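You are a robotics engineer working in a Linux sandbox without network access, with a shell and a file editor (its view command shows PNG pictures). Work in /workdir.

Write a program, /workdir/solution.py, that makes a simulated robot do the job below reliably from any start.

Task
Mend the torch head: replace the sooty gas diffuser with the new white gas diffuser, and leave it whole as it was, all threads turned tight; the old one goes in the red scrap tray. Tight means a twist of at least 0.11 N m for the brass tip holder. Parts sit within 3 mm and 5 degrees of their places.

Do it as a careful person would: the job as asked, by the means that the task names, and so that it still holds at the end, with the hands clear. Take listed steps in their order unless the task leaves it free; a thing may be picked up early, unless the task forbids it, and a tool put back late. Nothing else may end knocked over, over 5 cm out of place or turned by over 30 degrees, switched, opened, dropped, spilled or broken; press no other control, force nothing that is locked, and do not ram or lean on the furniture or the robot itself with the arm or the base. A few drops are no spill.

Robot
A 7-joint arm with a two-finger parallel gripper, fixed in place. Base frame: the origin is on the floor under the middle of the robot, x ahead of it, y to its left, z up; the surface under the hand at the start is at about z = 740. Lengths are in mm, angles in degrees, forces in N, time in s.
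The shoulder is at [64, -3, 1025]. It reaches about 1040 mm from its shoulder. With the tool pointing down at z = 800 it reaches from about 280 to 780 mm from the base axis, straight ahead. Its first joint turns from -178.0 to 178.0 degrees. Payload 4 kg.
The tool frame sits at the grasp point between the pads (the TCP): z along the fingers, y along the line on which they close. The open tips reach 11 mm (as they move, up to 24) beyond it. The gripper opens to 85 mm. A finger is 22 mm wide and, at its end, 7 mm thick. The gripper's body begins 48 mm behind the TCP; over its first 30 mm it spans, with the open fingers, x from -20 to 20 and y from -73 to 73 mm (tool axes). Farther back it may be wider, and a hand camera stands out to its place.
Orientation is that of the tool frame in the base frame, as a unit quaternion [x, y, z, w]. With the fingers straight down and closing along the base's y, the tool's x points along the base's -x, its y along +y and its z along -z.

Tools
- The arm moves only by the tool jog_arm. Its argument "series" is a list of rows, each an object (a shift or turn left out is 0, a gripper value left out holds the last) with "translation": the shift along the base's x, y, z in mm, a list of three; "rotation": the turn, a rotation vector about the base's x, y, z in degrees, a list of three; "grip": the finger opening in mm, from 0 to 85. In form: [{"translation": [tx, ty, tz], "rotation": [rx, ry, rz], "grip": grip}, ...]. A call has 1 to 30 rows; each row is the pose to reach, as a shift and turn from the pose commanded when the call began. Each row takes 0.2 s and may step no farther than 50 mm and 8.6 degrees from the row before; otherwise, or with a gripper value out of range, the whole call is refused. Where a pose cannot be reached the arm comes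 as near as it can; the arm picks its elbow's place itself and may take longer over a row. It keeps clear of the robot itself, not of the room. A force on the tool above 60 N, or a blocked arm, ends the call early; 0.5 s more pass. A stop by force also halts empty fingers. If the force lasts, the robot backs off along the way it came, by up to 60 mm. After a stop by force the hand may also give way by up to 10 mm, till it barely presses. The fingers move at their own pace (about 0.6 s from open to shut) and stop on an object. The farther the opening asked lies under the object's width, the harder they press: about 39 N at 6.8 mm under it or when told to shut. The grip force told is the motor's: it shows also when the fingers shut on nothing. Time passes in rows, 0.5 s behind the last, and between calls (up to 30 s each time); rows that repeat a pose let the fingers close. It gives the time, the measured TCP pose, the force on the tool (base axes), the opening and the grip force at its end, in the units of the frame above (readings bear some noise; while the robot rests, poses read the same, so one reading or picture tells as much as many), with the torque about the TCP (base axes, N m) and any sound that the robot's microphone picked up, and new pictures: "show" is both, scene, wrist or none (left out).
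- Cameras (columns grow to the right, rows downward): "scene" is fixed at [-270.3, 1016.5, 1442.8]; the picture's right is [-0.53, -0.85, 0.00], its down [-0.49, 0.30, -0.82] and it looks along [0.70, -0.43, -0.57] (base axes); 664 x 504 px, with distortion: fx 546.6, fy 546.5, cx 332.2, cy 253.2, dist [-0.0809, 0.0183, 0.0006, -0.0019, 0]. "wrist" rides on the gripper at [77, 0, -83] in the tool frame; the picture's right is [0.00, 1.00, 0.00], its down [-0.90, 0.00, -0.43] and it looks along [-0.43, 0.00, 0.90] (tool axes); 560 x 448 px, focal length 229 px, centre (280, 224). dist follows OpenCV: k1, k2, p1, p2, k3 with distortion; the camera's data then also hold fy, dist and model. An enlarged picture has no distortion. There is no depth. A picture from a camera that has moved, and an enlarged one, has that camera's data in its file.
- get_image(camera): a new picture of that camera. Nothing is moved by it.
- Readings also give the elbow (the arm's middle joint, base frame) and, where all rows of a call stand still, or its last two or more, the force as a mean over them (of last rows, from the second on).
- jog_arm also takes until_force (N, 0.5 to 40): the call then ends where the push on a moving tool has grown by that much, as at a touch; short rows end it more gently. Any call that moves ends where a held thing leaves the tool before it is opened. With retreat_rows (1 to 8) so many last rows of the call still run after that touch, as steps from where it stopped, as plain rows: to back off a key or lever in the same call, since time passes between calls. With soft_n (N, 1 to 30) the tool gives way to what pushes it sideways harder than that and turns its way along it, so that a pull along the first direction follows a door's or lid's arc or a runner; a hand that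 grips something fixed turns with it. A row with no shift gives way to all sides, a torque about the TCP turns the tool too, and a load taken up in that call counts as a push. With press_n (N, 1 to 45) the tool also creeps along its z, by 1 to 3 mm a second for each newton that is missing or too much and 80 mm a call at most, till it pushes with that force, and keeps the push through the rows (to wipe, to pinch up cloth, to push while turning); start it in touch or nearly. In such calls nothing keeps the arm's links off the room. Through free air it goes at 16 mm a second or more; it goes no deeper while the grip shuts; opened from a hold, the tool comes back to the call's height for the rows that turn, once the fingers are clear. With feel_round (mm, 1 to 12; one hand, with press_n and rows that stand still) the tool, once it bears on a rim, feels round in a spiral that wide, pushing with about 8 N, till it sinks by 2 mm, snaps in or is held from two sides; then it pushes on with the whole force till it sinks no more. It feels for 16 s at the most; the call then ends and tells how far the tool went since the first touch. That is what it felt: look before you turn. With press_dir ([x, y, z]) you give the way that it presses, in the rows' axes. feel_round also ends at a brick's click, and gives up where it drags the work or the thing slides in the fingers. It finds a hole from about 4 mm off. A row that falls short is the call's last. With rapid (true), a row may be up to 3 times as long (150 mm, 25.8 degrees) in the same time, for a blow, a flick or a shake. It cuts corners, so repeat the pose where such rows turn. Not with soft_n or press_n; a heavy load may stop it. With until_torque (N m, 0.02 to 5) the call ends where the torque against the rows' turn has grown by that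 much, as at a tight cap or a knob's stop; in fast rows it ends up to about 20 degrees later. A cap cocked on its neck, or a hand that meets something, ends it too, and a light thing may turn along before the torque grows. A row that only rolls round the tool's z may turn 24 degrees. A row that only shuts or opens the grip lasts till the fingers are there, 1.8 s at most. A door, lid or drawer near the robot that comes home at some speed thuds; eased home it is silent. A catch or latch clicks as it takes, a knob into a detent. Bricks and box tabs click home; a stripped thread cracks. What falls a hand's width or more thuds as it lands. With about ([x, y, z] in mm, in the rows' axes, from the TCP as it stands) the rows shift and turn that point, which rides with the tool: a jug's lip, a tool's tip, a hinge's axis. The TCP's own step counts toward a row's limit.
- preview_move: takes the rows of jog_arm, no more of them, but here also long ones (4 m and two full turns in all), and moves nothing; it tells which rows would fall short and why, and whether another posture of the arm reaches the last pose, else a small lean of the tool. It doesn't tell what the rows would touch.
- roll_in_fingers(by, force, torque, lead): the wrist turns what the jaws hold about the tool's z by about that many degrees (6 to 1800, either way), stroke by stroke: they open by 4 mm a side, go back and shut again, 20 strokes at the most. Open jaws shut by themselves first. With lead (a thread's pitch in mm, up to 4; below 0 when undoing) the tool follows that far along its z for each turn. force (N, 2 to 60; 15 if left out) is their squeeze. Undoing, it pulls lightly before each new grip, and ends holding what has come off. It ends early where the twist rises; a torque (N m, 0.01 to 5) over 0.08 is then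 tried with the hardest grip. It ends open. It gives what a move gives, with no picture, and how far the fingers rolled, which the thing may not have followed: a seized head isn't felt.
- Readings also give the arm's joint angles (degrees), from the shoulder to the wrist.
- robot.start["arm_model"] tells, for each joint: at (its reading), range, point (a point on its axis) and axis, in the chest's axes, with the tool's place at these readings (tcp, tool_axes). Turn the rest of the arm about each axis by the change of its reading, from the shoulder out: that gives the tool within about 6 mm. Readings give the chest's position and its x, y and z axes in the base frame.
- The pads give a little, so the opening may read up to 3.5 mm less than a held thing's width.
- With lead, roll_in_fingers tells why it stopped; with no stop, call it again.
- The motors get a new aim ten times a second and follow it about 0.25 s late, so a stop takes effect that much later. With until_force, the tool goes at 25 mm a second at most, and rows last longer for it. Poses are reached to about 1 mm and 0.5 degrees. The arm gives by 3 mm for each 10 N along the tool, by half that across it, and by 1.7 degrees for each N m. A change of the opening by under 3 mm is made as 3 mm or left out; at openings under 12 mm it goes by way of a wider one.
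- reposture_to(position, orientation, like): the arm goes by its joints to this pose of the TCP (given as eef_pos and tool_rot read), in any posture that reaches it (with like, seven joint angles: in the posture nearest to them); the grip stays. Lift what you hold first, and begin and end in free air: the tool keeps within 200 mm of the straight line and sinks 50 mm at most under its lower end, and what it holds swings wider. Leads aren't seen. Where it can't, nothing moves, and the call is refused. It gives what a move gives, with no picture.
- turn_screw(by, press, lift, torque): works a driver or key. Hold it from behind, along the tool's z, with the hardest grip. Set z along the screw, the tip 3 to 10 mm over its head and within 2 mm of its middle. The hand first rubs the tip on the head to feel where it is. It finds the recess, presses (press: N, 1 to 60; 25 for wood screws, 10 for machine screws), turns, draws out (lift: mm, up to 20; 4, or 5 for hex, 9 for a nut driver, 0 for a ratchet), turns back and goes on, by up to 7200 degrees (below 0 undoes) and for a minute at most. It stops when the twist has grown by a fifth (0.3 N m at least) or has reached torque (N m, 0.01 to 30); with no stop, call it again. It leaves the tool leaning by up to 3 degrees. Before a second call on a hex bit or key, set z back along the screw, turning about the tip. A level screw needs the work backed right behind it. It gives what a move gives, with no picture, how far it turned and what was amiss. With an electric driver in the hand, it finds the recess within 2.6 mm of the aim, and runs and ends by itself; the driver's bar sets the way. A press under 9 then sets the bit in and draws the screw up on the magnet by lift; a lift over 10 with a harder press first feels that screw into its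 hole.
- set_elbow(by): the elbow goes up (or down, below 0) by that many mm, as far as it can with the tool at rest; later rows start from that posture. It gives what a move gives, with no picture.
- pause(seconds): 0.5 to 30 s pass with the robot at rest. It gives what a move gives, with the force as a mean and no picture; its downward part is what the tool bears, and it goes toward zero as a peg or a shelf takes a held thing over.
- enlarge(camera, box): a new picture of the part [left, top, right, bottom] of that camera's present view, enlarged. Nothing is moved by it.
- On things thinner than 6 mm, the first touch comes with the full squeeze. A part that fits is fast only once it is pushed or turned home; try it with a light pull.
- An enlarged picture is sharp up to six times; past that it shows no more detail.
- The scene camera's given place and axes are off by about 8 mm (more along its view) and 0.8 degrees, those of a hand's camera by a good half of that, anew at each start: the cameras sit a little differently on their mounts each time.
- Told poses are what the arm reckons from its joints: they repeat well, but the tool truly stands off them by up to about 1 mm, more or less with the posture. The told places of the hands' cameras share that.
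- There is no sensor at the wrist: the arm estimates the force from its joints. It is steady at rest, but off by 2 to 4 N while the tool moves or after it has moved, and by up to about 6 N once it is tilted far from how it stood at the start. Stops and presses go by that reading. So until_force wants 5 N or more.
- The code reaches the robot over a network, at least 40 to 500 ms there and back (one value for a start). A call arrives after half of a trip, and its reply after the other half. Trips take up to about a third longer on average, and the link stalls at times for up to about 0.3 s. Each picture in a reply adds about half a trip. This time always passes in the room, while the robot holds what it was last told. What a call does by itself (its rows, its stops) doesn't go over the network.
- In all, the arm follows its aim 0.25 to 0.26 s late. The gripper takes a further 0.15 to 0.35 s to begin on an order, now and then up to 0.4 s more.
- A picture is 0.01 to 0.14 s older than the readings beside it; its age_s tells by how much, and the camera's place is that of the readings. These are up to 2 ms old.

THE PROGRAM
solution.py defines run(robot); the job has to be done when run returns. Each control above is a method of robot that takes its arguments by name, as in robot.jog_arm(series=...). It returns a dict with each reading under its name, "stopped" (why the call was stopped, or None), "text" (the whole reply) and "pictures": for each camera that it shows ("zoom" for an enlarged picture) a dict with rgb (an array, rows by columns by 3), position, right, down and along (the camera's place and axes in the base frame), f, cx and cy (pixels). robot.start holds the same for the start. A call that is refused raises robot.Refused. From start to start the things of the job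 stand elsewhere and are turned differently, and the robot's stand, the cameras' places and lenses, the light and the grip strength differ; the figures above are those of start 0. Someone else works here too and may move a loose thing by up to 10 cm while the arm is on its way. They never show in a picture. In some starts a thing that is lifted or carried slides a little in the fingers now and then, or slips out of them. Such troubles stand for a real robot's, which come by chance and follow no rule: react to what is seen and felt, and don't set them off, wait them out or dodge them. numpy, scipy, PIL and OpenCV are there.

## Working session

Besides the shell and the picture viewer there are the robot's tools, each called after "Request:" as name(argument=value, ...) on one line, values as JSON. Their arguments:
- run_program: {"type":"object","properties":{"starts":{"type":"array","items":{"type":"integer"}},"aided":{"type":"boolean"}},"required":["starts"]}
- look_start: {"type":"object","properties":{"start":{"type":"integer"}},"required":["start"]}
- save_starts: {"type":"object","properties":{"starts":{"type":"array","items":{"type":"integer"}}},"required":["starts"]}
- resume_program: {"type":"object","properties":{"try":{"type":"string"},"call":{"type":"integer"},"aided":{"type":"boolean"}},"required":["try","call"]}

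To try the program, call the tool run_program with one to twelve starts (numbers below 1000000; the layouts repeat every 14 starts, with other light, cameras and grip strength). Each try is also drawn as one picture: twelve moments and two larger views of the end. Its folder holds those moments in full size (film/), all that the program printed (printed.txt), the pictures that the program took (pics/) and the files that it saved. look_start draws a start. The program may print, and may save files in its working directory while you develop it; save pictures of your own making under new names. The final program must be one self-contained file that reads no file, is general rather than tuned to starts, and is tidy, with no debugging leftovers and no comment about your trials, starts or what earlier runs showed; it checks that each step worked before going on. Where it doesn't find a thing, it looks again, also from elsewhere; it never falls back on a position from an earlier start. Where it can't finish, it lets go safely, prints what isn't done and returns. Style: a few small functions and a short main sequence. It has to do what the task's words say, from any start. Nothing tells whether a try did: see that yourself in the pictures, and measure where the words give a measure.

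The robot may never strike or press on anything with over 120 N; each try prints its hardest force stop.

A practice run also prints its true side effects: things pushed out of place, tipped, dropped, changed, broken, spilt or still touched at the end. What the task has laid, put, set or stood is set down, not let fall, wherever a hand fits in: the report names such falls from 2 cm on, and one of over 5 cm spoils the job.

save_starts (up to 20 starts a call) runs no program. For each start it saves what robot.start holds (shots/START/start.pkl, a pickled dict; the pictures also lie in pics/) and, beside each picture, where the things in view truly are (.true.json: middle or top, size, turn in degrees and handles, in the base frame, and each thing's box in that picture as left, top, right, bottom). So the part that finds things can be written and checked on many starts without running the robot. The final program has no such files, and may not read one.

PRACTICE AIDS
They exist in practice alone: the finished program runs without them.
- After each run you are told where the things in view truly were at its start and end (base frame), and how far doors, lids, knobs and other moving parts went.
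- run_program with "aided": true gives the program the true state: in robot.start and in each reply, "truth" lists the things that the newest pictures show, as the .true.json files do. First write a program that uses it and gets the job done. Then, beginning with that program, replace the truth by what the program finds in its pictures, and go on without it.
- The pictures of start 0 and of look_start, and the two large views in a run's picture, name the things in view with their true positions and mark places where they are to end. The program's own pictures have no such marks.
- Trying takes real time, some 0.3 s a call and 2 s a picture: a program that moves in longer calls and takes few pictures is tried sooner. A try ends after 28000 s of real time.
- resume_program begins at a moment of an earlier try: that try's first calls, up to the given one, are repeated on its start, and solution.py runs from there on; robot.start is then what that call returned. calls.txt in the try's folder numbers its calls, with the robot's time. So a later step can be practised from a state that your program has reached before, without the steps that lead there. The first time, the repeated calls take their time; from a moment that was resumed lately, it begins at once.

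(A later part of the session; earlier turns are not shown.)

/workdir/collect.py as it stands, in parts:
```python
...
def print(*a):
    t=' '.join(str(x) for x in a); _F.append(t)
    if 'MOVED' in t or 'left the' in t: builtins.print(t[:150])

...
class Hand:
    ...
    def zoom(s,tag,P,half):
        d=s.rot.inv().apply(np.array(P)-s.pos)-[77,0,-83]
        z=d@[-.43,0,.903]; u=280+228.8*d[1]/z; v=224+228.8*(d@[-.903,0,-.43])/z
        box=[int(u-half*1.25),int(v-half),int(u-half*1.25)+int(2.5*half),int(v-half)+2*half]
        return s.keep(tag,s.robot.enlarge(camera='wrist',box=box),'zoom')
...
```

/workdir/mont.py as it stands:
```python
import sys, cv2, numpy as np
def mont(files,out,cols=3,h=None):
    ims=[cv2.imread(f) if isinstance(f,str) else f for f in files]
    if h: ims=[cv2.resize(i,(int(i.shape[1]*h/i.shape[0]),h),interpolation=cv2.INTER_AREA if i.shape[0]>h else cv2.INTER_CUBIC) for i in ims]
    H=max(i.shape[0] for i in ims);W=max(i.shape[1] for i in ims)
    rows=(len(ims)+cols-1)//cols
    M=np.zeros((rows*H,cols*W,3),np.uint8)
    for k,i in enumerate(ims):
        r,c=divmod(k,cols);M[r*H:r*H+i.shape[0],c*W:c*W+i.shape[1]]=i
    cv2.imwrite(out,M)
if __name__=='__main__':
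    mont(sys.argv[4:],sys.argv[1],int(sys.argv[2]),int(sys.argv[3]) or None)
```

```bash
cd /workdir; cat > data.py <<'EOF'
import pickle,glob,numpy as np,cv2
from mont import mont
def load(n):
    d=[x for x in sorted(glob.glob('runs/01[01]_start%d'%n))][-1]
    return pickle.load(open(d+'/log.pkl','rb'))
def bgr(e): return np.ascontiguousarray(e['pic']['rgb'][...,::-1])
EOF
python3 - <<'EOF'
from data import *
for n in range(14):
    L=load(n); last={}
    for e in L:
        for t in e['truth'] or []:
            if 'centre' not in t: continue
            k=t['name']; c=np.array(t['centre'])
            if k in last and np.linalg.norm(c-last[k])>3 and c[2]<790 and last[k][2]<790 and not e['tag'].startswith('hand'): print(n,e['tag'],k,last[k],c)
            last[k]=c
L=load(1); print([e['tag'] for e in L])
mont([bgr(e) for e in L if e['tag']=='cal'],'v/a.png',5,270)
mont([bgr([e for e in load(n) if e['tag']=='survey'][k]) for n in (1,3,8) for k in range(3)],'v/b.png',3,380)
EOF
```

```text
5 lost white gas diffuser [166. 715. 751.] [168. 711. 753.]
5 lost white gas diffuser [168. 711. 753.] [163. 717. 751.]
['start', 'start', 'survey', 'survey', 'survey', 'survey', 'cal', 'cal', 'cal', 'cal', 'cal', 'cal', 'cal', 'cal', 'cal', 'cal', 'near_nozzle', 'stand_nozzle', 'hand_nozzle_grasp', 'hand_nozzle_lifted', 'hand_nozzle_over', 'hand_nozzle_down', 'after_nozzle', 'torch_holder', 'hand_holder_off', 'hand_holder_lifted', 'hand_holder_over', 'hand_holder_down', 'after_holder', 'near_sooty', 'stand_sooty', 'hand_sooty_grasp', 'hand_sooty_lifted', 'tray', 'hand_sooty_over', 'hand_sooty_down', 'after_sooty', 'torch_bare', 'white', 'near_white', 'stand_white', 'hand_white_grasp', 'hand_white_lifted', 'hand_white_over', 'hand_white_down', 'after_white', 'near_holder', 'stand_holder',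 'hand_holder_grasp', 'hand_holder_lifted', 'hand_holder_over', 'hand_holder_down', 'torch_holder2', 'near_nozzle', 'stand_nozzle', 'hand_nozzle_grasp', 'hand_nozzle_lifted', 'hand_nozzle_over', 'hand_nozzle_down', 'hand_nozzle_pushed', 'after_nozzle', 'torch_done']
```

View /workdir/v/a.png

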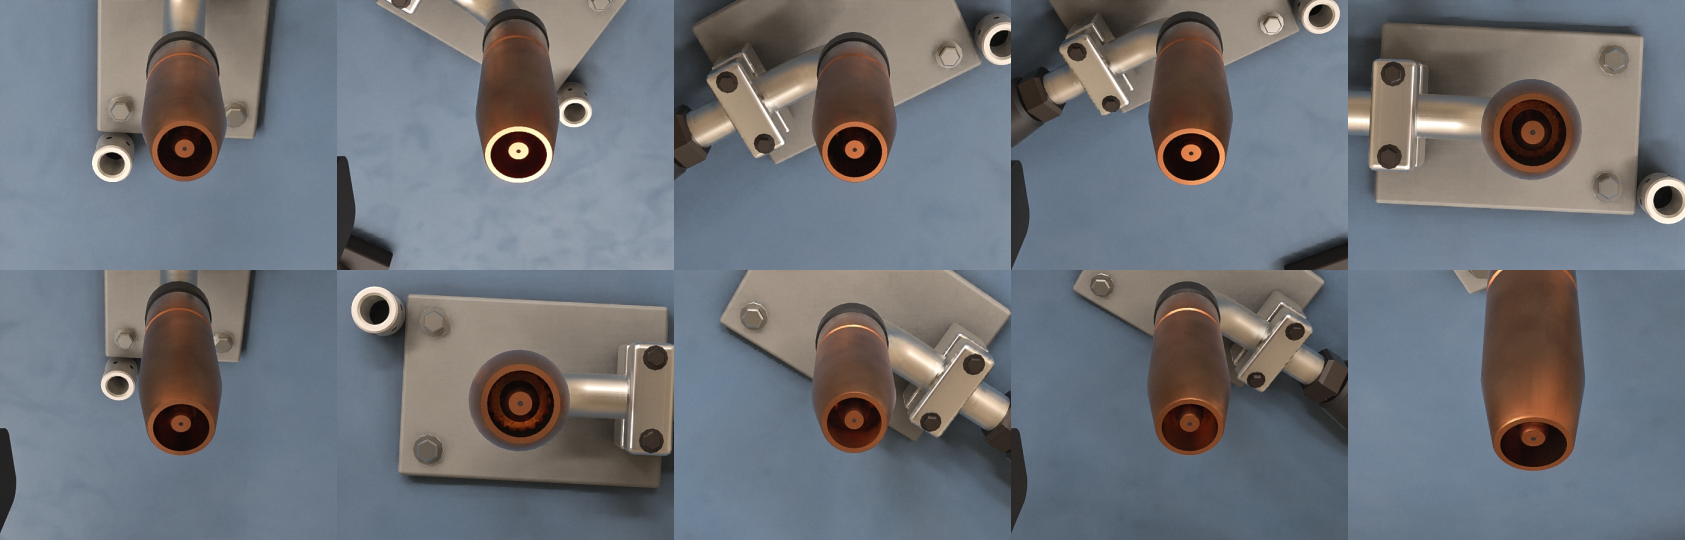

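View /workdir/v/b.png

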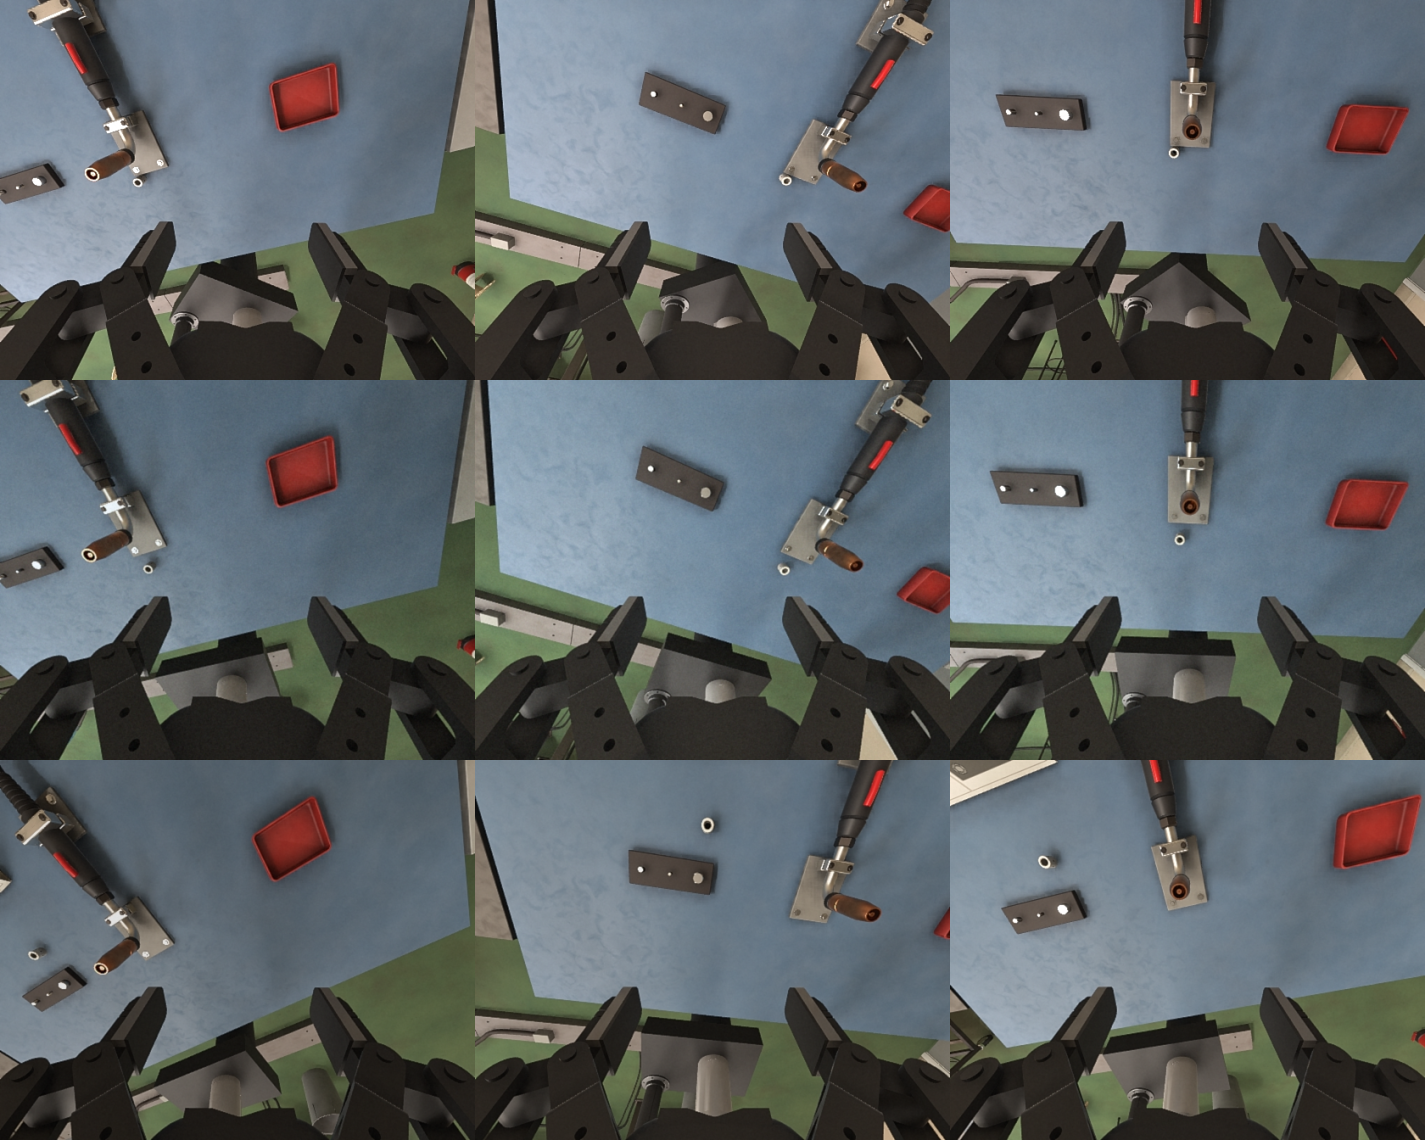

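```bash
cd /workdir; cat > vis.py <<'EOF'
import cv2
import numpy as np
from scipy.optimize import least_squares, minimize
from scipy.spatial.transform import Rotation as Rot
UP = np.array([0.0, 0.0, 1.0])

def unit(v):
    return v / np.linalg.norm(v, axis=-1, keepdims=True)

class View:
    def __init__(self, picture, mount=np.zeros(6)):
        self.picture = picture
        self.rgb = np.asarray(picture["rgb"])
        told = np.array([picture["right"], picture["down"], picture["along"]], float)
        self.axes = Rot.from_rotvec(mount[3:], degrees=True).as_matrix().T @ told
        self.eye = np.asarray(picture["position"], float) + mount[:3] @ told
        self.f = picture["f"]
        self.centre = np.array([picture["cx"], picture["cy"]]) - 0.5
        self.tensors = {}

    def project(self, points):
        local = (points - self.eye) @ self.axes.T
        return self.centre + self.f * local[..., :2] / local[..., 2:]

    def ray(self, pixel):
        return np.append((pixel - self.centre) / self.f, 1) @ self.axes

    def at_height(self, pixel, z):
        ray = self.ray(pixel)
        return self.eye + ray * (z - self.eye[2]) / ray[2]

    def scale(self, point):
        return self.f / ((point - self.eye) @ self.axes[2])

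    def edges(self, pixels, normals, blur):
        blur = round(max(blur, 0.8), 1)
        if blur not in self.tensors:
            smooth = cv2.GaussianBlur(np.sqrt(self.rgb.astype(np.float32) + 4), (0, 0), blur)
            gx, gy = (cv2.Sobel(smooth, -1, *d, scale=blur / 8) for d in ((1, 0), (0, 1)))
            self.tensors[blur] = np.dstack([(gx * gx).sum(2), (gx * gy).sum(2), (gy * gy).sum(2)])
        pixels = pixels.reshape(-1, len(normals), 2).astype(np.float32)
        j = cv2.remap(self.tensors[blur], pixels, None, cv2.INTER_LINEAR)
        nx, ny = normals.T
        across = j[..., 0] * nx * nx + 2 * j[..., 1] * nx * ny + j[..., 2] * ny * ny
        along = j[..., 0] + j[..., 2] - across
        g = np.maximum(np.sqrt(np.abs(across)) - np.sqrt(np.abs(along)), 0)
        return g / (g + 0.4)

def outline(profile, foot, axis, eye):
    u = unit(np.cross(axis, np.cross(eye - foot + [1e-3, 2e-3, 0], axis))); v = np.cross(axis, u)
    eu, eh = (eye - foot) @ u, (eye - foot) @ axis
    prof = np.array(profile, float)
    d = np.diff(prof, axis=0)
    pts, tans = [], []
    for i, (r, h) in enumerate(prof):
        phi = np.linspace(0, 2 * np.pi, int(12 + 4 * r), endpoint=False) + 0.05
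        seen = np.zeros(len(phi), bool)
        for dr, dh in d[max(i - 1, 0):i + 1]:
            seen |= dh * (eu * np.cos(phi) - r) - dr * (eh - h) > 0
        c, s = np.cos(phi[seen, None]), np.sin(phi[seen, None])
        pts.append(foot + h * axis + r * (c * u + s * v)); tans.append(c * v - s * u)
    for (r, h), (dr, dh) in zip(prof, d):
        if dh > 3:
            c = (r + dr * (eh - h) / dh) / eu
            if abs(c) < 1:
                t = (np.arange(int(dh / 2))[:, None] + 0.5) / int(dh / 2)
                for s in (np.sqrt(1 - c * c), -np.sqrt(1 - c * c)):
                    radial = c * u + s * v
                    pts.append(foot + (h + dh * t) * axis + (r + dr * t) * radial)
                    tans.append(np.tile(unit(dh * axis + dr * radial), (len(t), 1)))
    return np.vstack(pts), np.vstack(tans)

def contour(view, profile, foot, axis):
    pts, tans = outline(profile, foot, axis, view.eye)
    px = view.project(pts)
    t = unit(view.project(pts + 0.01 * tans) - px)
    return px, np.column_stack([-t[:, 1], t[:, 0]])

def support(view, profile, foot, axis, blur):
    return view.edges(*contour(view, profile, foot, axis), blur).mean()

def slide_search(view, profile, foot, axis, reach):
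    s = view.scale(foot)
    px, n = contour(view, profile, foot, axis)
    g = np.arange(-reach, reach + .1, 0.6) * s
    shifts = np.stack(np.meshgrid(g, g), -1).reshape(-1, 1, 2)
    score = view.edges(px + shifts, n, 0.5 * s).mean(1)
    k = score.argmax()
    return score[k], shifts[k, 0]

def refine(view, profile, pose, x, steps):
    s = view.scale(pose(x)[0])
    for blur in (0.5, 0.15):
        cost = lambda y: -support(view, profile, *pose(y), blur * s)
        simplex = np.vstack([x, x + np.diag(steps) * 2 * blur])
        res = minimize(cost, x, method="Nelder-Mead", options=dict(initial_simplex=simplex, xatol=0.02, fatol=1e-4))
        x = res.x
    return x, -res.fun

def draw(view, profile, foot, axis, img=None, k=1):
    img = cv2.resize(np.ascontiguousarray(view.rgb[..., ::-1]),None,fx=k,fy=k,interpolation=cv2.INTER_CUBIC) if img is None else img
    for p in contour(view, profile, foot, axis)[0]:
        cv2.circle(img, tuple(np.round(((p+.5)*k-.5) * 16).astype(int).tolist()), 12, (0, 255, 0), -1, cv2.LINE_AA, 4)
    return img
EOF
cat > cal1.py <<'EOF'
from data import *; from vis import *; import time
def torch(L):
    t=[t for t in L[0]['truth'] if 'nozzle' in t['name']][0]; Rt=Rot.from_euler('z',t['yaw'],degrees=True)
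    g=Rt.inv().apply(t['centre']); g[:2]=np.round((g[:2]-[35,25])/50)*50+[35,25]; return Rt.apply(g)
RING=[(10,0),(8,0)]
def rings(L,ring=RING):
    top=torch(L)+[0,0,40]; out=[]
    for e in L:
        if e['tag']!='cal': continue
        v=View(e['pic']); sc,sh=slide_search(v,ring,top,UP,14)
        p0=v.at_height(v.project(top)+sh,top[2]); ray=unit(p0-v.eye)
        x,q=refine(v,ring,lambda y:(p0+[y[0],y[1],0]+ray*y[2],UP),np.zeros(3),[1,1,8])
        P=p0+[x[0],x[1],0]+ray*x[2]
        out.append((e['pic'],v.project(P),np.linalg.norm(P-v.eye),q))
    return out
def solve(obs,top0,fixz=False):
    def res(x):
        r=[]
        for pic,px,d,q in obs:
            v=View(pic,x[:6]); r+=list((v.project(x[6:9])-px)/v.scale(x[6:9])/0.1)
        return np.array(r+list(x[:3]/4)+list(x[3:6]/.5)+[(x[8]-top0[2])/(0.01 if fixz else 10)])
    s=least_squares(res,np.r_[np.zeros(6),top0],loss='soft_l1'); return s.x,s.fun[:2*len(obs)]*.1
if __name__=='__main__':
    np.set_printoptions(precision=2,suppress=True,linewidth=200); M={}
    for n in range(14):
        L=load(n); t0=time.time(); obs=rings(L); top=torch(L)+[0,0,40]
        x,r=solve(obs,top); x2,r2=solve(obs,top,True); M[n]=x2
        dr=[d/np.linalg.norm(x2[6:]-View(p,x2[:6]).eye) for p,_,d,_ in obs]
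        print(n,x[:6],x[6:]-top,'rms %.2f'%r.std(),'| fixz',x2[6:8]-top[:2],'%.2f'%r2.std(),'q %.2f'%min(o[3] for o in obs),'dratio %.3f %.3f'%(np.mean(dr),np.std(dr)),'%.1fs'%(time.time()-t0))
    pickle.dump(M,open('mounts.pkl','wb'))
EOF
python3 cal1.py
```

```text
0 [-0.35 -0.6  10.44  0.14  0.32  0.14] [0.72 0.76 0.01] rms 0.11 | fixz [0.72 0.76] 0.11 q 0.60 dratio 1.037 0.008 0.8s
1 [-2.18  1.49 -6.68  0.08 -0.4  -0.07] [-0.68 -0.31  0.89] rms 0.15 | fixz [-0.69 -0.31] 0.19 q 0.62 dratio 1.026 0.007 0.9s
2 [ 1.57  8.36 -1.4   1.62  0.44  0.15] [ 0.21 -0.4   0.27] rms 0.21 | fixz [ 0.2  -0.39] 0.21 q 0.45 dratio 1.094 0.026 1.0s
3 [-1.67  4.94 -2.   -0.13  0.09  0.07] [-0.5  -0.27  0.63] rms 0.11 | fixz [-0.51 -0.29] 0.14 q 0.63 dratio 1.046 0.008 1.0s
4 [ 0.06  2.4  -5.18  0.17 -0.02  0.08] [-0.45  0.23  0.98] rms 0.10 | fixz [-0.47  0.25] 0.17 q 0.58 dratio 1.038 0.008 0.9s
5 [ 4.75  3.81  6.32 -0.11  0.42  0.03] [-0.29 -0.63  0.52] rms 0.13 | fixz [-0.31 -0.61] 0.12 q 0.61 dratio 1.049 0.009 1.0s
6 [-1.57 -1.01  5.46 -0.06  0.   -0.05] [-0.62  0.31  0.79] rms 0.09 | fixz [-0.63  0.31] 0.13 q 0.60 dratio 1.032 0.007 1.1s
7 [-1.4   2.76 -3.26  0.43  0.05  0.1 ] [-0.13  0.41  0.36] rms 0.10 | fixz [-0.11  0.39] 0.11 q 0.62 dratio 1.062 0.009 0.9s
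8 [-0.55  1.08  5.01  0.46  0.02  0.04] [0.42 0.36 0.46] rms 0.16 | fixz [0.42 0.36] 0.15 q 0.60 dratio 1.056 0.012 0.9s
9 [-0.32  1.3   0.8  -0.27 -0.2  -0.08] [ 0.25 -0.19  0.75] rms 0.09 | fixz [ 0.22 -0.18] 0.14 q 0.59 dratio 1.033 0.008 0.9s
10 [ 2.34 -0.65  3.47 -0.08 -0.15 -0.04] [ 0.8  -0.2   1.33] rms 0.10 | fixz [ 0.79 -0.17] 0.20 q 0.60 dratio 1.034 0.008 1.0s
11 [ 0.35 -1.12 -2.49  0.72  0.3   0.08] [0.31 0.64 0.69] rms 0.09 | fixz [0.29 0.6 ] 0.13 q 0.61 dratio 1.054 0.011 1.0s
12 [-1.79  1.47  9.42  0.12 -0.01  0.05] [0.22 0.25 0.21] rms 0.11 | fixz [0.22 0.26] 0.12 q 0.61 dratio 1.044 0.008 1.0s
13 [ 0.94  0.29 -0.01  0.49  0.09  0.11] [0.06 0.32 1.08] rms 0.08 | fixz [0.07 0.3 ] 0.17 q 0.62 dratio 1.033 0.007 1.0s
```

```bash
cd /workdir; cat > cal2.py <<'EOF'
from cal1 import *
np.set_printoptions(precision=2,suppress=True,linewidth=200)
M=pickle.load(open('mounts.pkl','rb')); ims=[]
for n in range(14):
    L=load(n); x=M[n]; top=x[6:]; out=[]
    for e in L:
        if e['tag']=='survey' and e['pic']['rgb'].shape[1]==560:
            v=View(e['pic'],x[:6]); ring=[(9.5,0),(7.6,0)]
            sc,sh=slide_search(v,ring,top,UP,6); p=v.project(top)-v.centre
            out+= [p.round(0),sh]
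    # radial profile
    R=np.arange(5,12,.05); acc=np.zeros(len(R))
    for e in L:
        if e['tag']=='cal':
            v=View(e['pic'],x[:6]); phi=np.linspace(0,2*np.pi,90)
            for i,r in enumerate(R):
                P=top+r*np.c_[np.cos(phi),np.sin(phi),0*phi]; px=v.project(P); t=unit(v.project(P+.01*np.c_[-np.sin(phi),np.cos(phi),0*phi])-px)
                acc[i]+=v.edges(px,np.c_[-t[:,1],t[:,0]],1.0).mean()
    pk=[round(R[i],2) for i in range(1,len(R)-1) if acc[i]>acc[i-1] and acc[i]>acc[i+1] and acc[i]>2]
    print(n,*out,[float(p) for p in pk])
    if n in (2,1): ims+=[draw(View(e['pic'],x[:6]),[(9.5,0),(7.6,0)],top,UP) for e in L if e['tag']=='cal'][1:8:2]
mont(ims,'v/a.png',4,340)
EOF
python3 cal2.py
```

```text
0 [-187.  -17.] [ 0.55 -2.21] [178.  -5.] [1.06 0.53] [  1. -72.] [ 1.22 -0.  ] [7.85, 9.5]
1 [-170.  -18.] [-1.54 -1.03] [173.  -5.] [1.01 1.01] [  5. -68.] [-0.    0.57] [8.0, 9.55]
2 [-155.   28.] [ 4.84 -3.87] [183. -41.] [-4.91 -1.64] [-13. -69.] [1.15 0.58] [7.4, 8.8]
3 [-176.  -17.] [ 1.05 -1.57] [170.  -5.] [-0.    0.51] [  3. -75.] [0.58 1.16] [7.8, 9.35]
4 [-165.    5.] [ 0.5 -1. ] [181. -32.] [ 1.07 -0.  ] [ -4. -70.] [ 1.15 -0.  ] [7.85, 9.5]
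5 [-194.  -24.] [ 1.1 -1.1] [174. -12.] [-0.53 -0.  ] [ -4. -75.] [1.2 0.6] [7.8, 9.3]
6 [-182.  -15.] [-1.63 -2.17] [180.  -4.] [0.53 1.59] [  3. -69.] [ 1.2 -0. ] [7.95, 9.5]
7 [-182.  -31.] [ 1.61 -1.07] [167.   6.] [-1.5 -1. ] [  6. -69.] [-0.    1.15] [7.7, 9.25]
8 [-161.   25.] [ 0.5  -3.01] [193. -43.] [-2.85  1.14] [-10. -68.] [ 0.6 -0. ] [7.75, 9.25]
9 [-179.  -19.] [-0.53 -1.59] [175.  -6.] [-0.    1.04] [  3. -72.] [1.18 0.59] [7.95, 9.45]
10 [-168.   12.] [-0.   -0.51] [185. -27.] [ 0.55 -0.55] [ -7. -70.] [ 0.6 -0. ] [7.85, 9.5]
11 [-161.   20.] [ 1.97 -1.47] [177. -20.] [-1.06 -0.53] [ -8. -64.] [ 1.15 -0.  ] [7.75, 9.25]
12 [-179.  -10.] [ 0.54 -1.07] [175.   5.] [-0.52 -0.  ] [  4. -73.] [-0.    1.21] [7.8, 9.35]
13 [-180.  -14.] [-0.53 -1.06] [173.  -3.] [-0.    0.52] [  1. -67.] [0.58 0.58] [7.85, 9.5]
```

View /workdir/v/a.png

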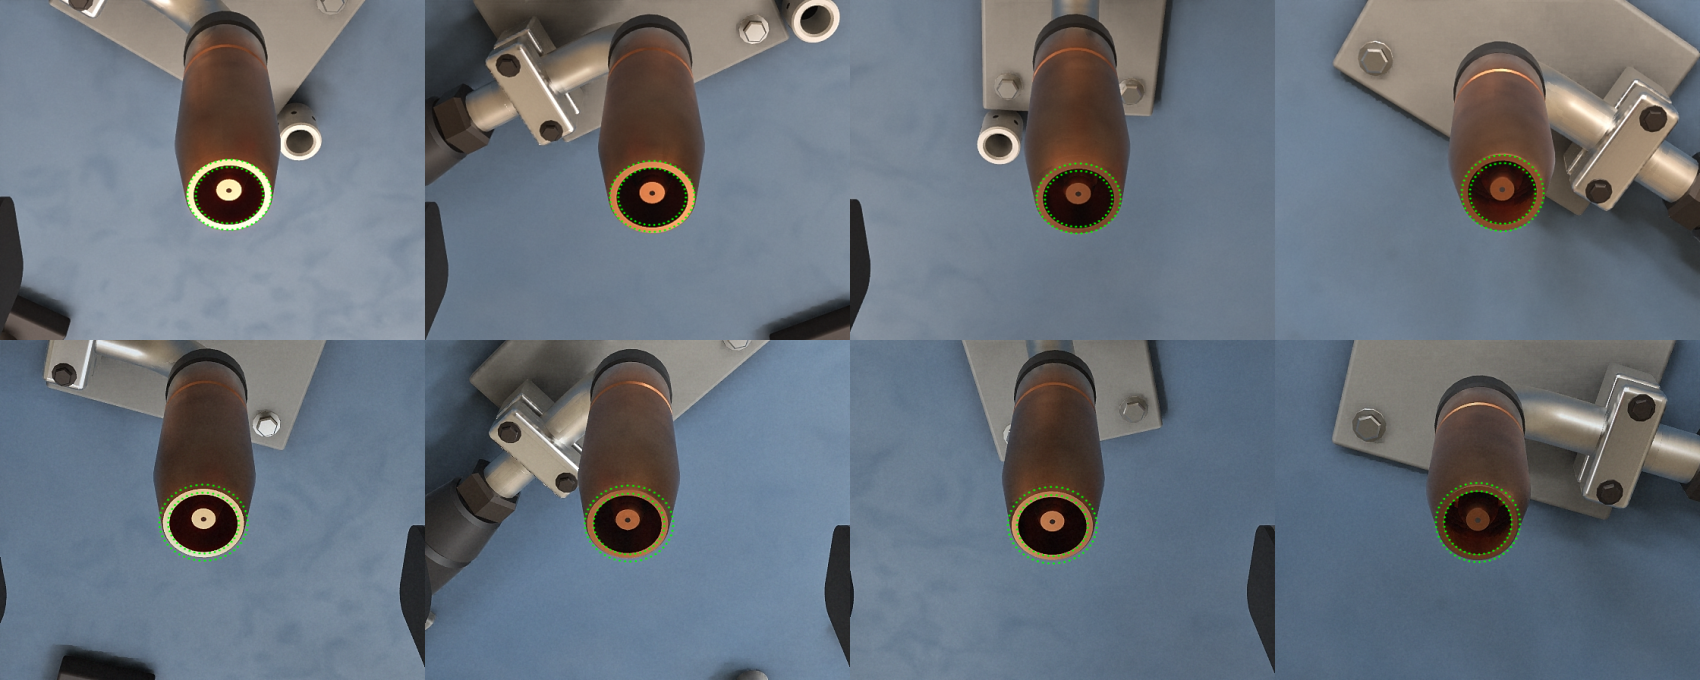

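```bash
cd /workdir; cat > cal3.py <<'EOF'
from cal1 import *
np.set_printoptions(precision=2,suppress=True,linewidth=200)
M=pickle.load(open('mounts.pkl','rb'))
RING=[(9.6,0),(8.0,0)]
def obs_of(L,x):
    top=x[6:]; out=[]
    for e in L:
        if e['tag'] not in('cal','survey') or e['pic']['rgb'].shape[1]!=560: continue
        v=View(e['pic'],x[:6]); sc,sh=slide_search(v,RING,top,UP,8)
        p0=v.at_height(v.project(top)+sh,top[2]); ray=unit(p0-v.eye)
        best=max((refine(v,RING,lambda y:(p0+[y[0],y[1],0]+ray*y[2],UP),np.array([0,0,d]),[1,1,8]) for d in (-8.,0.,8.)),key=lambda t:t[1]); y,q=best
        P=p0+[y[0],y[1],0]+ray*y[2]
        out.append((e['pic'],v.project(P),np.linalg.norm(P-v.eye),q,e['tag']))
    return out
def solve2(obs,top0,freef,freer):
    def res(x):
        r=[]
        for pic,px,d,q,tag in obs:
            v=View(pic,x[:6]); v.f*=1+x[9]/100
            r+=list((v.project(x[6:9])-px)/v.scale(x[6:9])/(0.1 if tag=='cal' else .3))
            r.append((np.linalg.norm(x[6:9]-v.eye)-d*(1+x[9]/100)*(1+x[10]/100))/(1 if tag=='cal' else 50))
        return np.array(r+list(x[:3]/6)+list(x[3:6]/.5)+[(x[8]-top0[2])/10,x[9]/(3 if freef else .001),x[10]/(5 if freer else .001)])
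    s=least_squares(res,np.r_[np.zeros(6),top0,0,0],loss='soft_l1'); return s.x,s.fun[:3*len(obs)].reshape(-1,3)
M2={}
for n in range(14):
    L=load(n); top=torch(L)+[0,0,40]; obs=obs_of(L,M[n])
    x,r=solve2(obs,top,True,True); x2,r2=solve2(obs,top,False,False); M2[n]=x2[:9]
    print(n,x[:6],x[6:9]-top,'f,r',x[9:],r.std(0),'|',x2[:6],x2[6:9]-top,r2.std(0))
pickle.dump(M2,open('mounts2.pkl','wb'))
EOF
python3 cal3.py
```

```text
0 [-0.34 -1.07  9.93 -0.01  0.28 -0.13] [ 0.77  0.73 -0.  ] f,r [ 0.05 -1.21] [1.29 1.24 0.47] | [-0.71 -1.87  8.75 -0.27  0.42 -0.23] [0.78 0.74 0.01] [1.97 1.11 0.56]
1 [-2.59  2.31 -5.28  0.33 -0.26 -0.33] [-0.64 -0.32  0.92] f,r [ 0.09 -1.45] [0.93 1.37 0.62] | [-2.47  1.41 -6.53  0.07 -0.31 -0.32] [-0.63 -0.33  0.8 ] [1.81 1.4  0.57]
2 [  2.11   3.17 -13.13  -0.13   0.3    0.25] [ 0.25 -0.44  1.18] f,r [ 0.67 -1.83] [1.05 1.59 0.88] | [  2.12   2.23 -14.03  -0.42   0.31   0.33] [ 0.25 -0.43  1.26] [2.81 1.71 0.83]
3 [-1.54  5.35 -1.49  0.02  0.05 -0.04] [-0.47 -0.29  0.69] f,r [ 0.01 -1.62] [1.23 0.78 0.54] | [-1.89  4.57 -3.33 -0.24  0.16 -0.05] [-0.48 -0.28  0.78] [2.28 0.82 0.48]
4 [ 0.28  2.83 -4.59  0.31 -0.1  -0.02] [-0.39  0.18  0.89] f,r [ 0.38 -1.4 ] [1.2  1.1  0.46] | [-0.03  2.05 -5.5   0.07  0.01 -0.  ] [-0.39  0.19  0.91] [2.3  1.05 0.46]
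5 [ 4.63  3.97  5.97 -0.05  0.46 -0.07] [-0.26 -0.65  0.6 ] f,r [ 0.23 -1.7 ] [0.88 1.28 0.57] | [ 4.74  3.08  4.49 -0.36  0.44 -0.08] [-0.26 -0.65  0.71] [2.15 1.46 0.44]
6 [-2.15  0.29  6.75  0.37  0.21 -0.47] [-0.59  0.3   0.74] f,r [ 0.71 -1.63] [0.85 0.62 0.57] | [-2.24 -0.55  6.2   0.09  0.23 -0.49] [-0.59  0.3   0.79] [2.55 0.6  0.5 ]
7 [-1.59  1.54 -5.05  0.05  0.11  0.12] [-0.08  0.42  0.41] f,r [-0.14 -1.84] [0.84 0.95 0.74] | [-1.58  0.47 -7.37 -0.28  0.1   0.09] [-0.08  0.41  0.52] [1.97 1.15 0.77]
8 [-1.45  0.35  3.09  0.2   0.33 -0.42] [0.43 0.33 0.7 ] f,r [ 0.3  -1.35] [1.47 1.6  0.7 ] | [-1.24 -0.19  2.4   0.02  0.24 -0.36] [0.43 0.35 0.76] [2.07 1.7  0.7 ]
9 [-0.73  1.69  0.35 -0.15 -0.06 -0.43] [ 0.28 -0.23  0.93] f,r [ 0.61 -1.25] [0.76 0.63 0.51] | [-0.79  1.07  0.09 -0.36 -0.05 -0.45] [ 0.28 -0.22  0.95] [2.01 0.59 0.46]
10 [ 2.38 -0.02  4.09  0.12 -0.17  0.04] [ 0.82 -0.23  1.35] f,r [ 0.3  -1.09] [0.76 0.47 0.53] | [ 2.44 -0.47  3.68 -0.03 -0.18  0.06] [ 0.83 -0.23  1.38] [1.43 0.45 0.5 ]
11 [ 0.65 -3.01 -5.54  0.11  0.2   0.1 ] [0.33 0.6  1.01] f,r [ 0.05 -1.57] [0.8  0.78 0.56] | [ 0.5  -3.89 -7.18 -0.16  0.25  0.11] [0.34 0.61 1.14] [1.8  1.04 0.53]
12 [-1.91  1.12  8.75 -0.03  0.04  0.01] [0.23 0.19 0.5 ] f,r [-0.15 -1.64] [1.04 0.96 0.56] | [-1.9   0.34  6.95 -0.29  0.03  0.01] [0.23 0.2  0.63] [1.65 1.26 0.51]
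13 [0.58 0.36 0.56 0.51 0.21 0.02] [0.09 0.33 1.09] f,r [-0.18 -1.59] [0.75 0.81 0.53] | [ 0.75 -0.51 -1.48  0.24  0.15  0.03] [0.09 0.32 1.21] [1.67 0.98 0.55]
```

```bash
cd /workdir; sed -i 's/^RING=\[(9.6,0),(8.0,0)\]/RING=[(9.47,0),(7.88,0)]/; s/x,r=solve2(obs,top,True,True); x2,r2=solve2(obs,top,False,False)/x,r=solve2(obs,top,False,True); x2,r2=solve2(obs,top,False,False)/' cal3.py; python3 cal3.py | cut -d'|' -f2 | head -4
cat > prof.py <<'EOF'
from cal1 import *
np.set_printoptions(precision=2,suppress=True,linewidth=200)
M=pickle.load(open('mounts2.pkl','rb'))
LS={n:load(n) for n in range(14)}
def unwrap(v,foot,R,H,k=14):
    # side view: silhouette plane through the axis, facing the camera
    u=unit(np.cross(UP,v.eye-foot)); r=np.arange(-R,R,1/k); h=np.arange(H[1],H[0],-1/k)
    P=foot+r[None,:,None]*u+h[:,None,None]*UP
    im=cv2.remap(np.ascontiguousarray(v.rgb[...,::-1]),v.project(P).astype(np.float32),None,cv2.INTER_CUBIC)
    for hh in range(int(np.ceil(H[0]/5))*5,H[1],5):
        y=int((H[1]-hh)*k); cv2.line(im,(0,y),(12,y),(0,255,0),1); cv2.putText(im,str(hh),(14,y+4),0,.4,(0,255,0))
    return im
if __name__=='__main__':
    import json
    ims=[]
    def sv(f):
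        c=json.load(open(f+'.json')); c['rgb']=cv2.imread(f+'.png')[...,::-1]; return View(c)
    for f,guess in (('runs/004_start2/pics/019_zoom',None),('runs/006_start2/pics/'+sorted(x.split('/')[-1][:-4] for x in glob.glob('runs/006_start2/pics/*zoom.png'))[-2],None)):
        v=sv(f); foot=np.array([535,-125,810.]); collar=[(16,-10),(16,0),(11.5,0),(11.5,12)]
        sc,sh=slide_search(v,collar,foot,UP,25); foot=v.at_height(v.project(foot)+sh,810)
        ims.append(unwrap(v,foot,20,(-20,85),8))
    v=sv('runs/001_start0/pics/006_zoom'); foot=np.array([431,467,810.]); sc,sh=slide_search(v,[(16,-10),(16,0),(14,0),(14,60),(9.5,80),(8,80)],foot,UP,25); foot=v.at_height(v.project(foot)+sh,810)
    ims.append(unwrap(v,foot,20,(-20,85),8))
    v=sv('runs/001_start0/pics/007_zoom'); foot=np.array([317,655,740.]); sc,sh=slide_search(v,[(10,0),(10,22),(6.5,22)],foot,UP,25); foot=v.at_height(v.project(foot)+sh,740)
    ims.append(unwrap(v,foot,13,(-10,32),14))
    mont(ims,'v/a.png',4)
EOF
python3 prof.py
```

```text
 [-0.5  -0.91 10.36  0.04  0.35 -0.14] [ 0.78  0.73 -0.02] [1.02 1.29 0.49]
 [-2.57  2.3  -5.13  0.32 -0.27 -0.33] [-0.65 -0.32  0.94] [0.98 1.39 0.61]
 [  2.04   3.08 -11.92  -0.15   0.33   0.24] [ 0.25 -0.42  1.02] [1.34 1.38 0.8 ]
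 [-1.57  5.27 -1.69 -0.01  0.06 -0.04] [-0.47 -0.29  0.73] [1.26 0.8  0.5 ]
```

View /workdir/v/a.png

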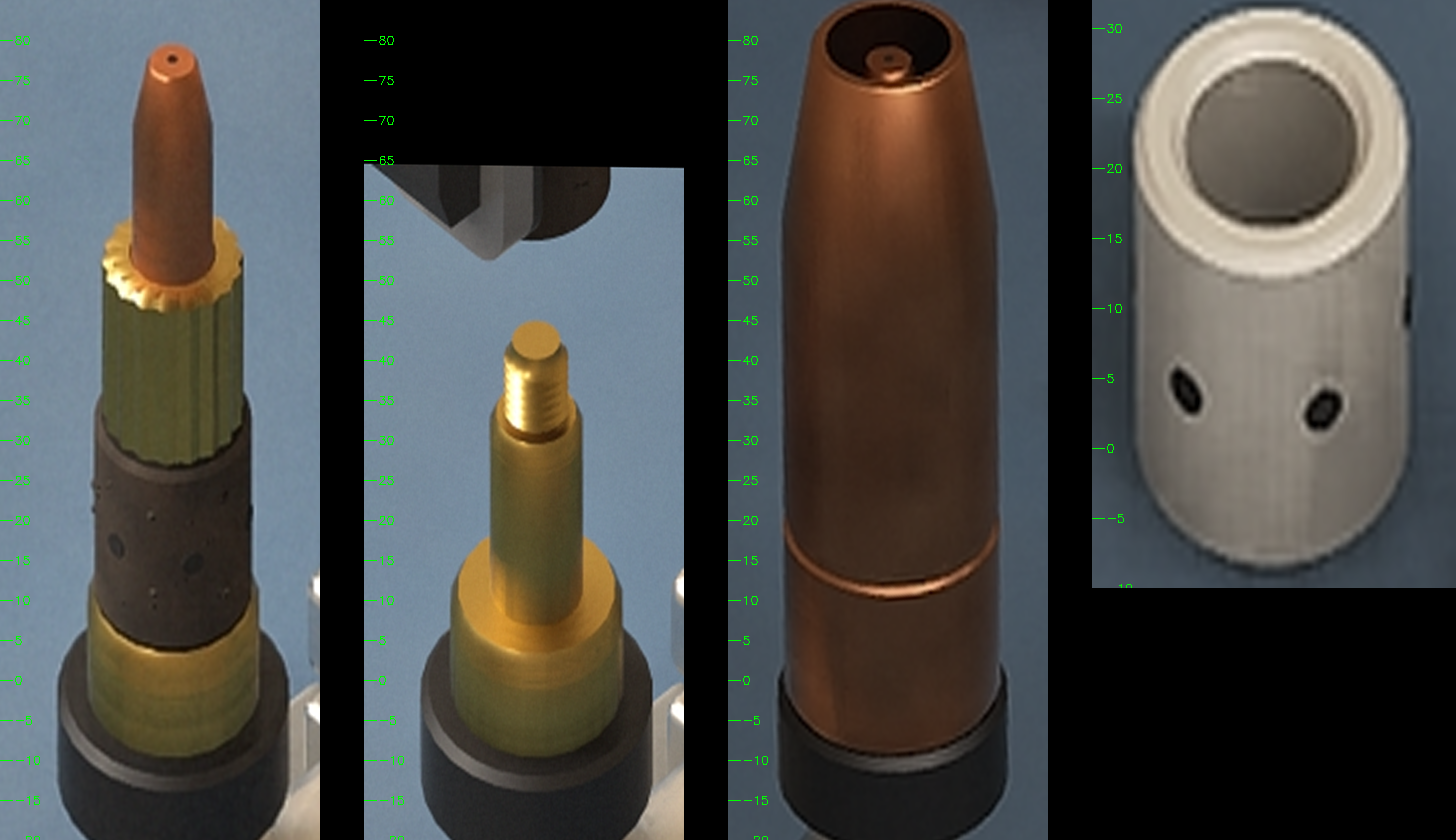

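```bash
cd /workdir; cat > prof2.py <<'EOF'
from prof import *
NAMES=dict(nozzle='copper gas nozzle',holder='brass tip holder',white='white gas diffuser',sooty='sooty gas diffuser')
HALF=dict(nozzle=40,holder=22,white=11,sooty=11)
MK=dict(nozzle=(lambda p:[(p[0],p[1]),(p[0],p[2]),(p[3],80),(p[4],80)],[13.5,0.3,58,9.47,7.88]),
 holder=(lambda p:[(p[0],p[1]),(p[0],p[2]),(p[3],p[4]),(p[3],p[5]),(p[6],44),(0.6,44)],[8.9,0.5,19,5,20,35.5,2.7]),
 white=(lambda p:[(p[0],p[1]),(p[0],p[2]),(p[3],22),(p[4],22),(p[5],p[6])],[10,0.8,21.2,9.2,7.1,6.2,21.1]))
def truth_foot(e,k):
    t=[t for t in e['truth'] if t['name']==NAMES[k]]
    return np.array(t[0]['centre'])-[0,0,HALF[k]] if t else None
if __name__=='__main__':
  ims=[]
  for k in MK:
    mk,p=MK[k]; p=np.array(p,float); items=[]
    for n in range(14):
        for e in LS[n]:
            if e['tag'] in('stand_'+k,) or (k=='holder' and e['tag']=='torch_holder'):
                f=truth_foot(e,k)
                if f is None or np.linalg.norm(f[:2]-e['pos'][:2])>5: continue
                v=View(e['pic'],M[n][:6]); sc,sh=slide_search(v,mk(p),f,UP,3); f=v.at_height(v.project(f)+sh,f[2]); items.append([v,f,n,truth_foot(e,k)])
    for it in range(2):
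        for I in items:
            x,q=refine(I[0],mk(p),lambda y:(I[1]+[y[0],y[1],0],UP),np.zeros(2),[1,1]); I[1]=I[1]+[x[0],x[1],0]; I[4:]=[q]
        cost=lambda p:-np.mean([support(I[0],mk(p),I[1],UP,.15*I[0].scale(I[1])) for I in items])
        for i in range(len(p)):
            g=np.arange(-.6,.61,.05)*(4 if p[i]>30 else 1); c=[cost(p+np.eye(len(p))[i]*d) for d in g]; p[i]+=g[np.argmin(c)]
        print(k,p,cost(p))
    print(np.array([I[4] for I in items])); print('err',np.array([I[1]-I[3] for I in items])[:,:2].std(0))
    for I in items[2:8:3]:
        im=draw(I[0],mk(p),I[1],UP); ims.append(im[20:-20,130:-130])
  mont(ims,'v/a.png',6)
EOF
python3 prof2.py
```

```text
nozzle [13.65  0.45 58.    9.52  7.93] -0.6214049958893825
nozzle [13.7   0.5  58.    9.52  7.93] -0.623173006276288
[0.64 0.65 0.57 0.72 0.57 0.65 0.56 0.66 0.54 0.66 0.66 0.65 0.54 0.69 0.56 0.68 0.58 0.68 0.55 0.7  0.57 0.67 0.56 0.68 0.59]
err [0.49 0.49]
holder [ 8.7   0.45 19.15  5.1  19.4  35.5   2.9 ] -0.5087746688391198
holder [ 8.7   0.45 19.15  5.05 18.8  35.5   2.9 ] -0.5197475682684088
[0.48 0.49 0.49 0.53 0.53 0.53 0.5  0.52 0.5  0.48 0.53 0.5  0.49 0.47 0.53 0.52 0.52 0.53 0.52 0.51 0.53 0.53 0.51 0.52 0.52 0.54]
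err [0.55 0.44]
white [ 9.95  0.6  21.    9.15  7.3   6.25 20.9 ] -0.6794040849464754
white [ 9.9   0.45 20.95  9.15  7.35  6.3  20.85] -0.682944916834897
[0.65 0.7  0.69 0.69 0.66 0.69 0.71 0.67 0.71 0.67 0.67]
err [0.58 0.4 ]
```

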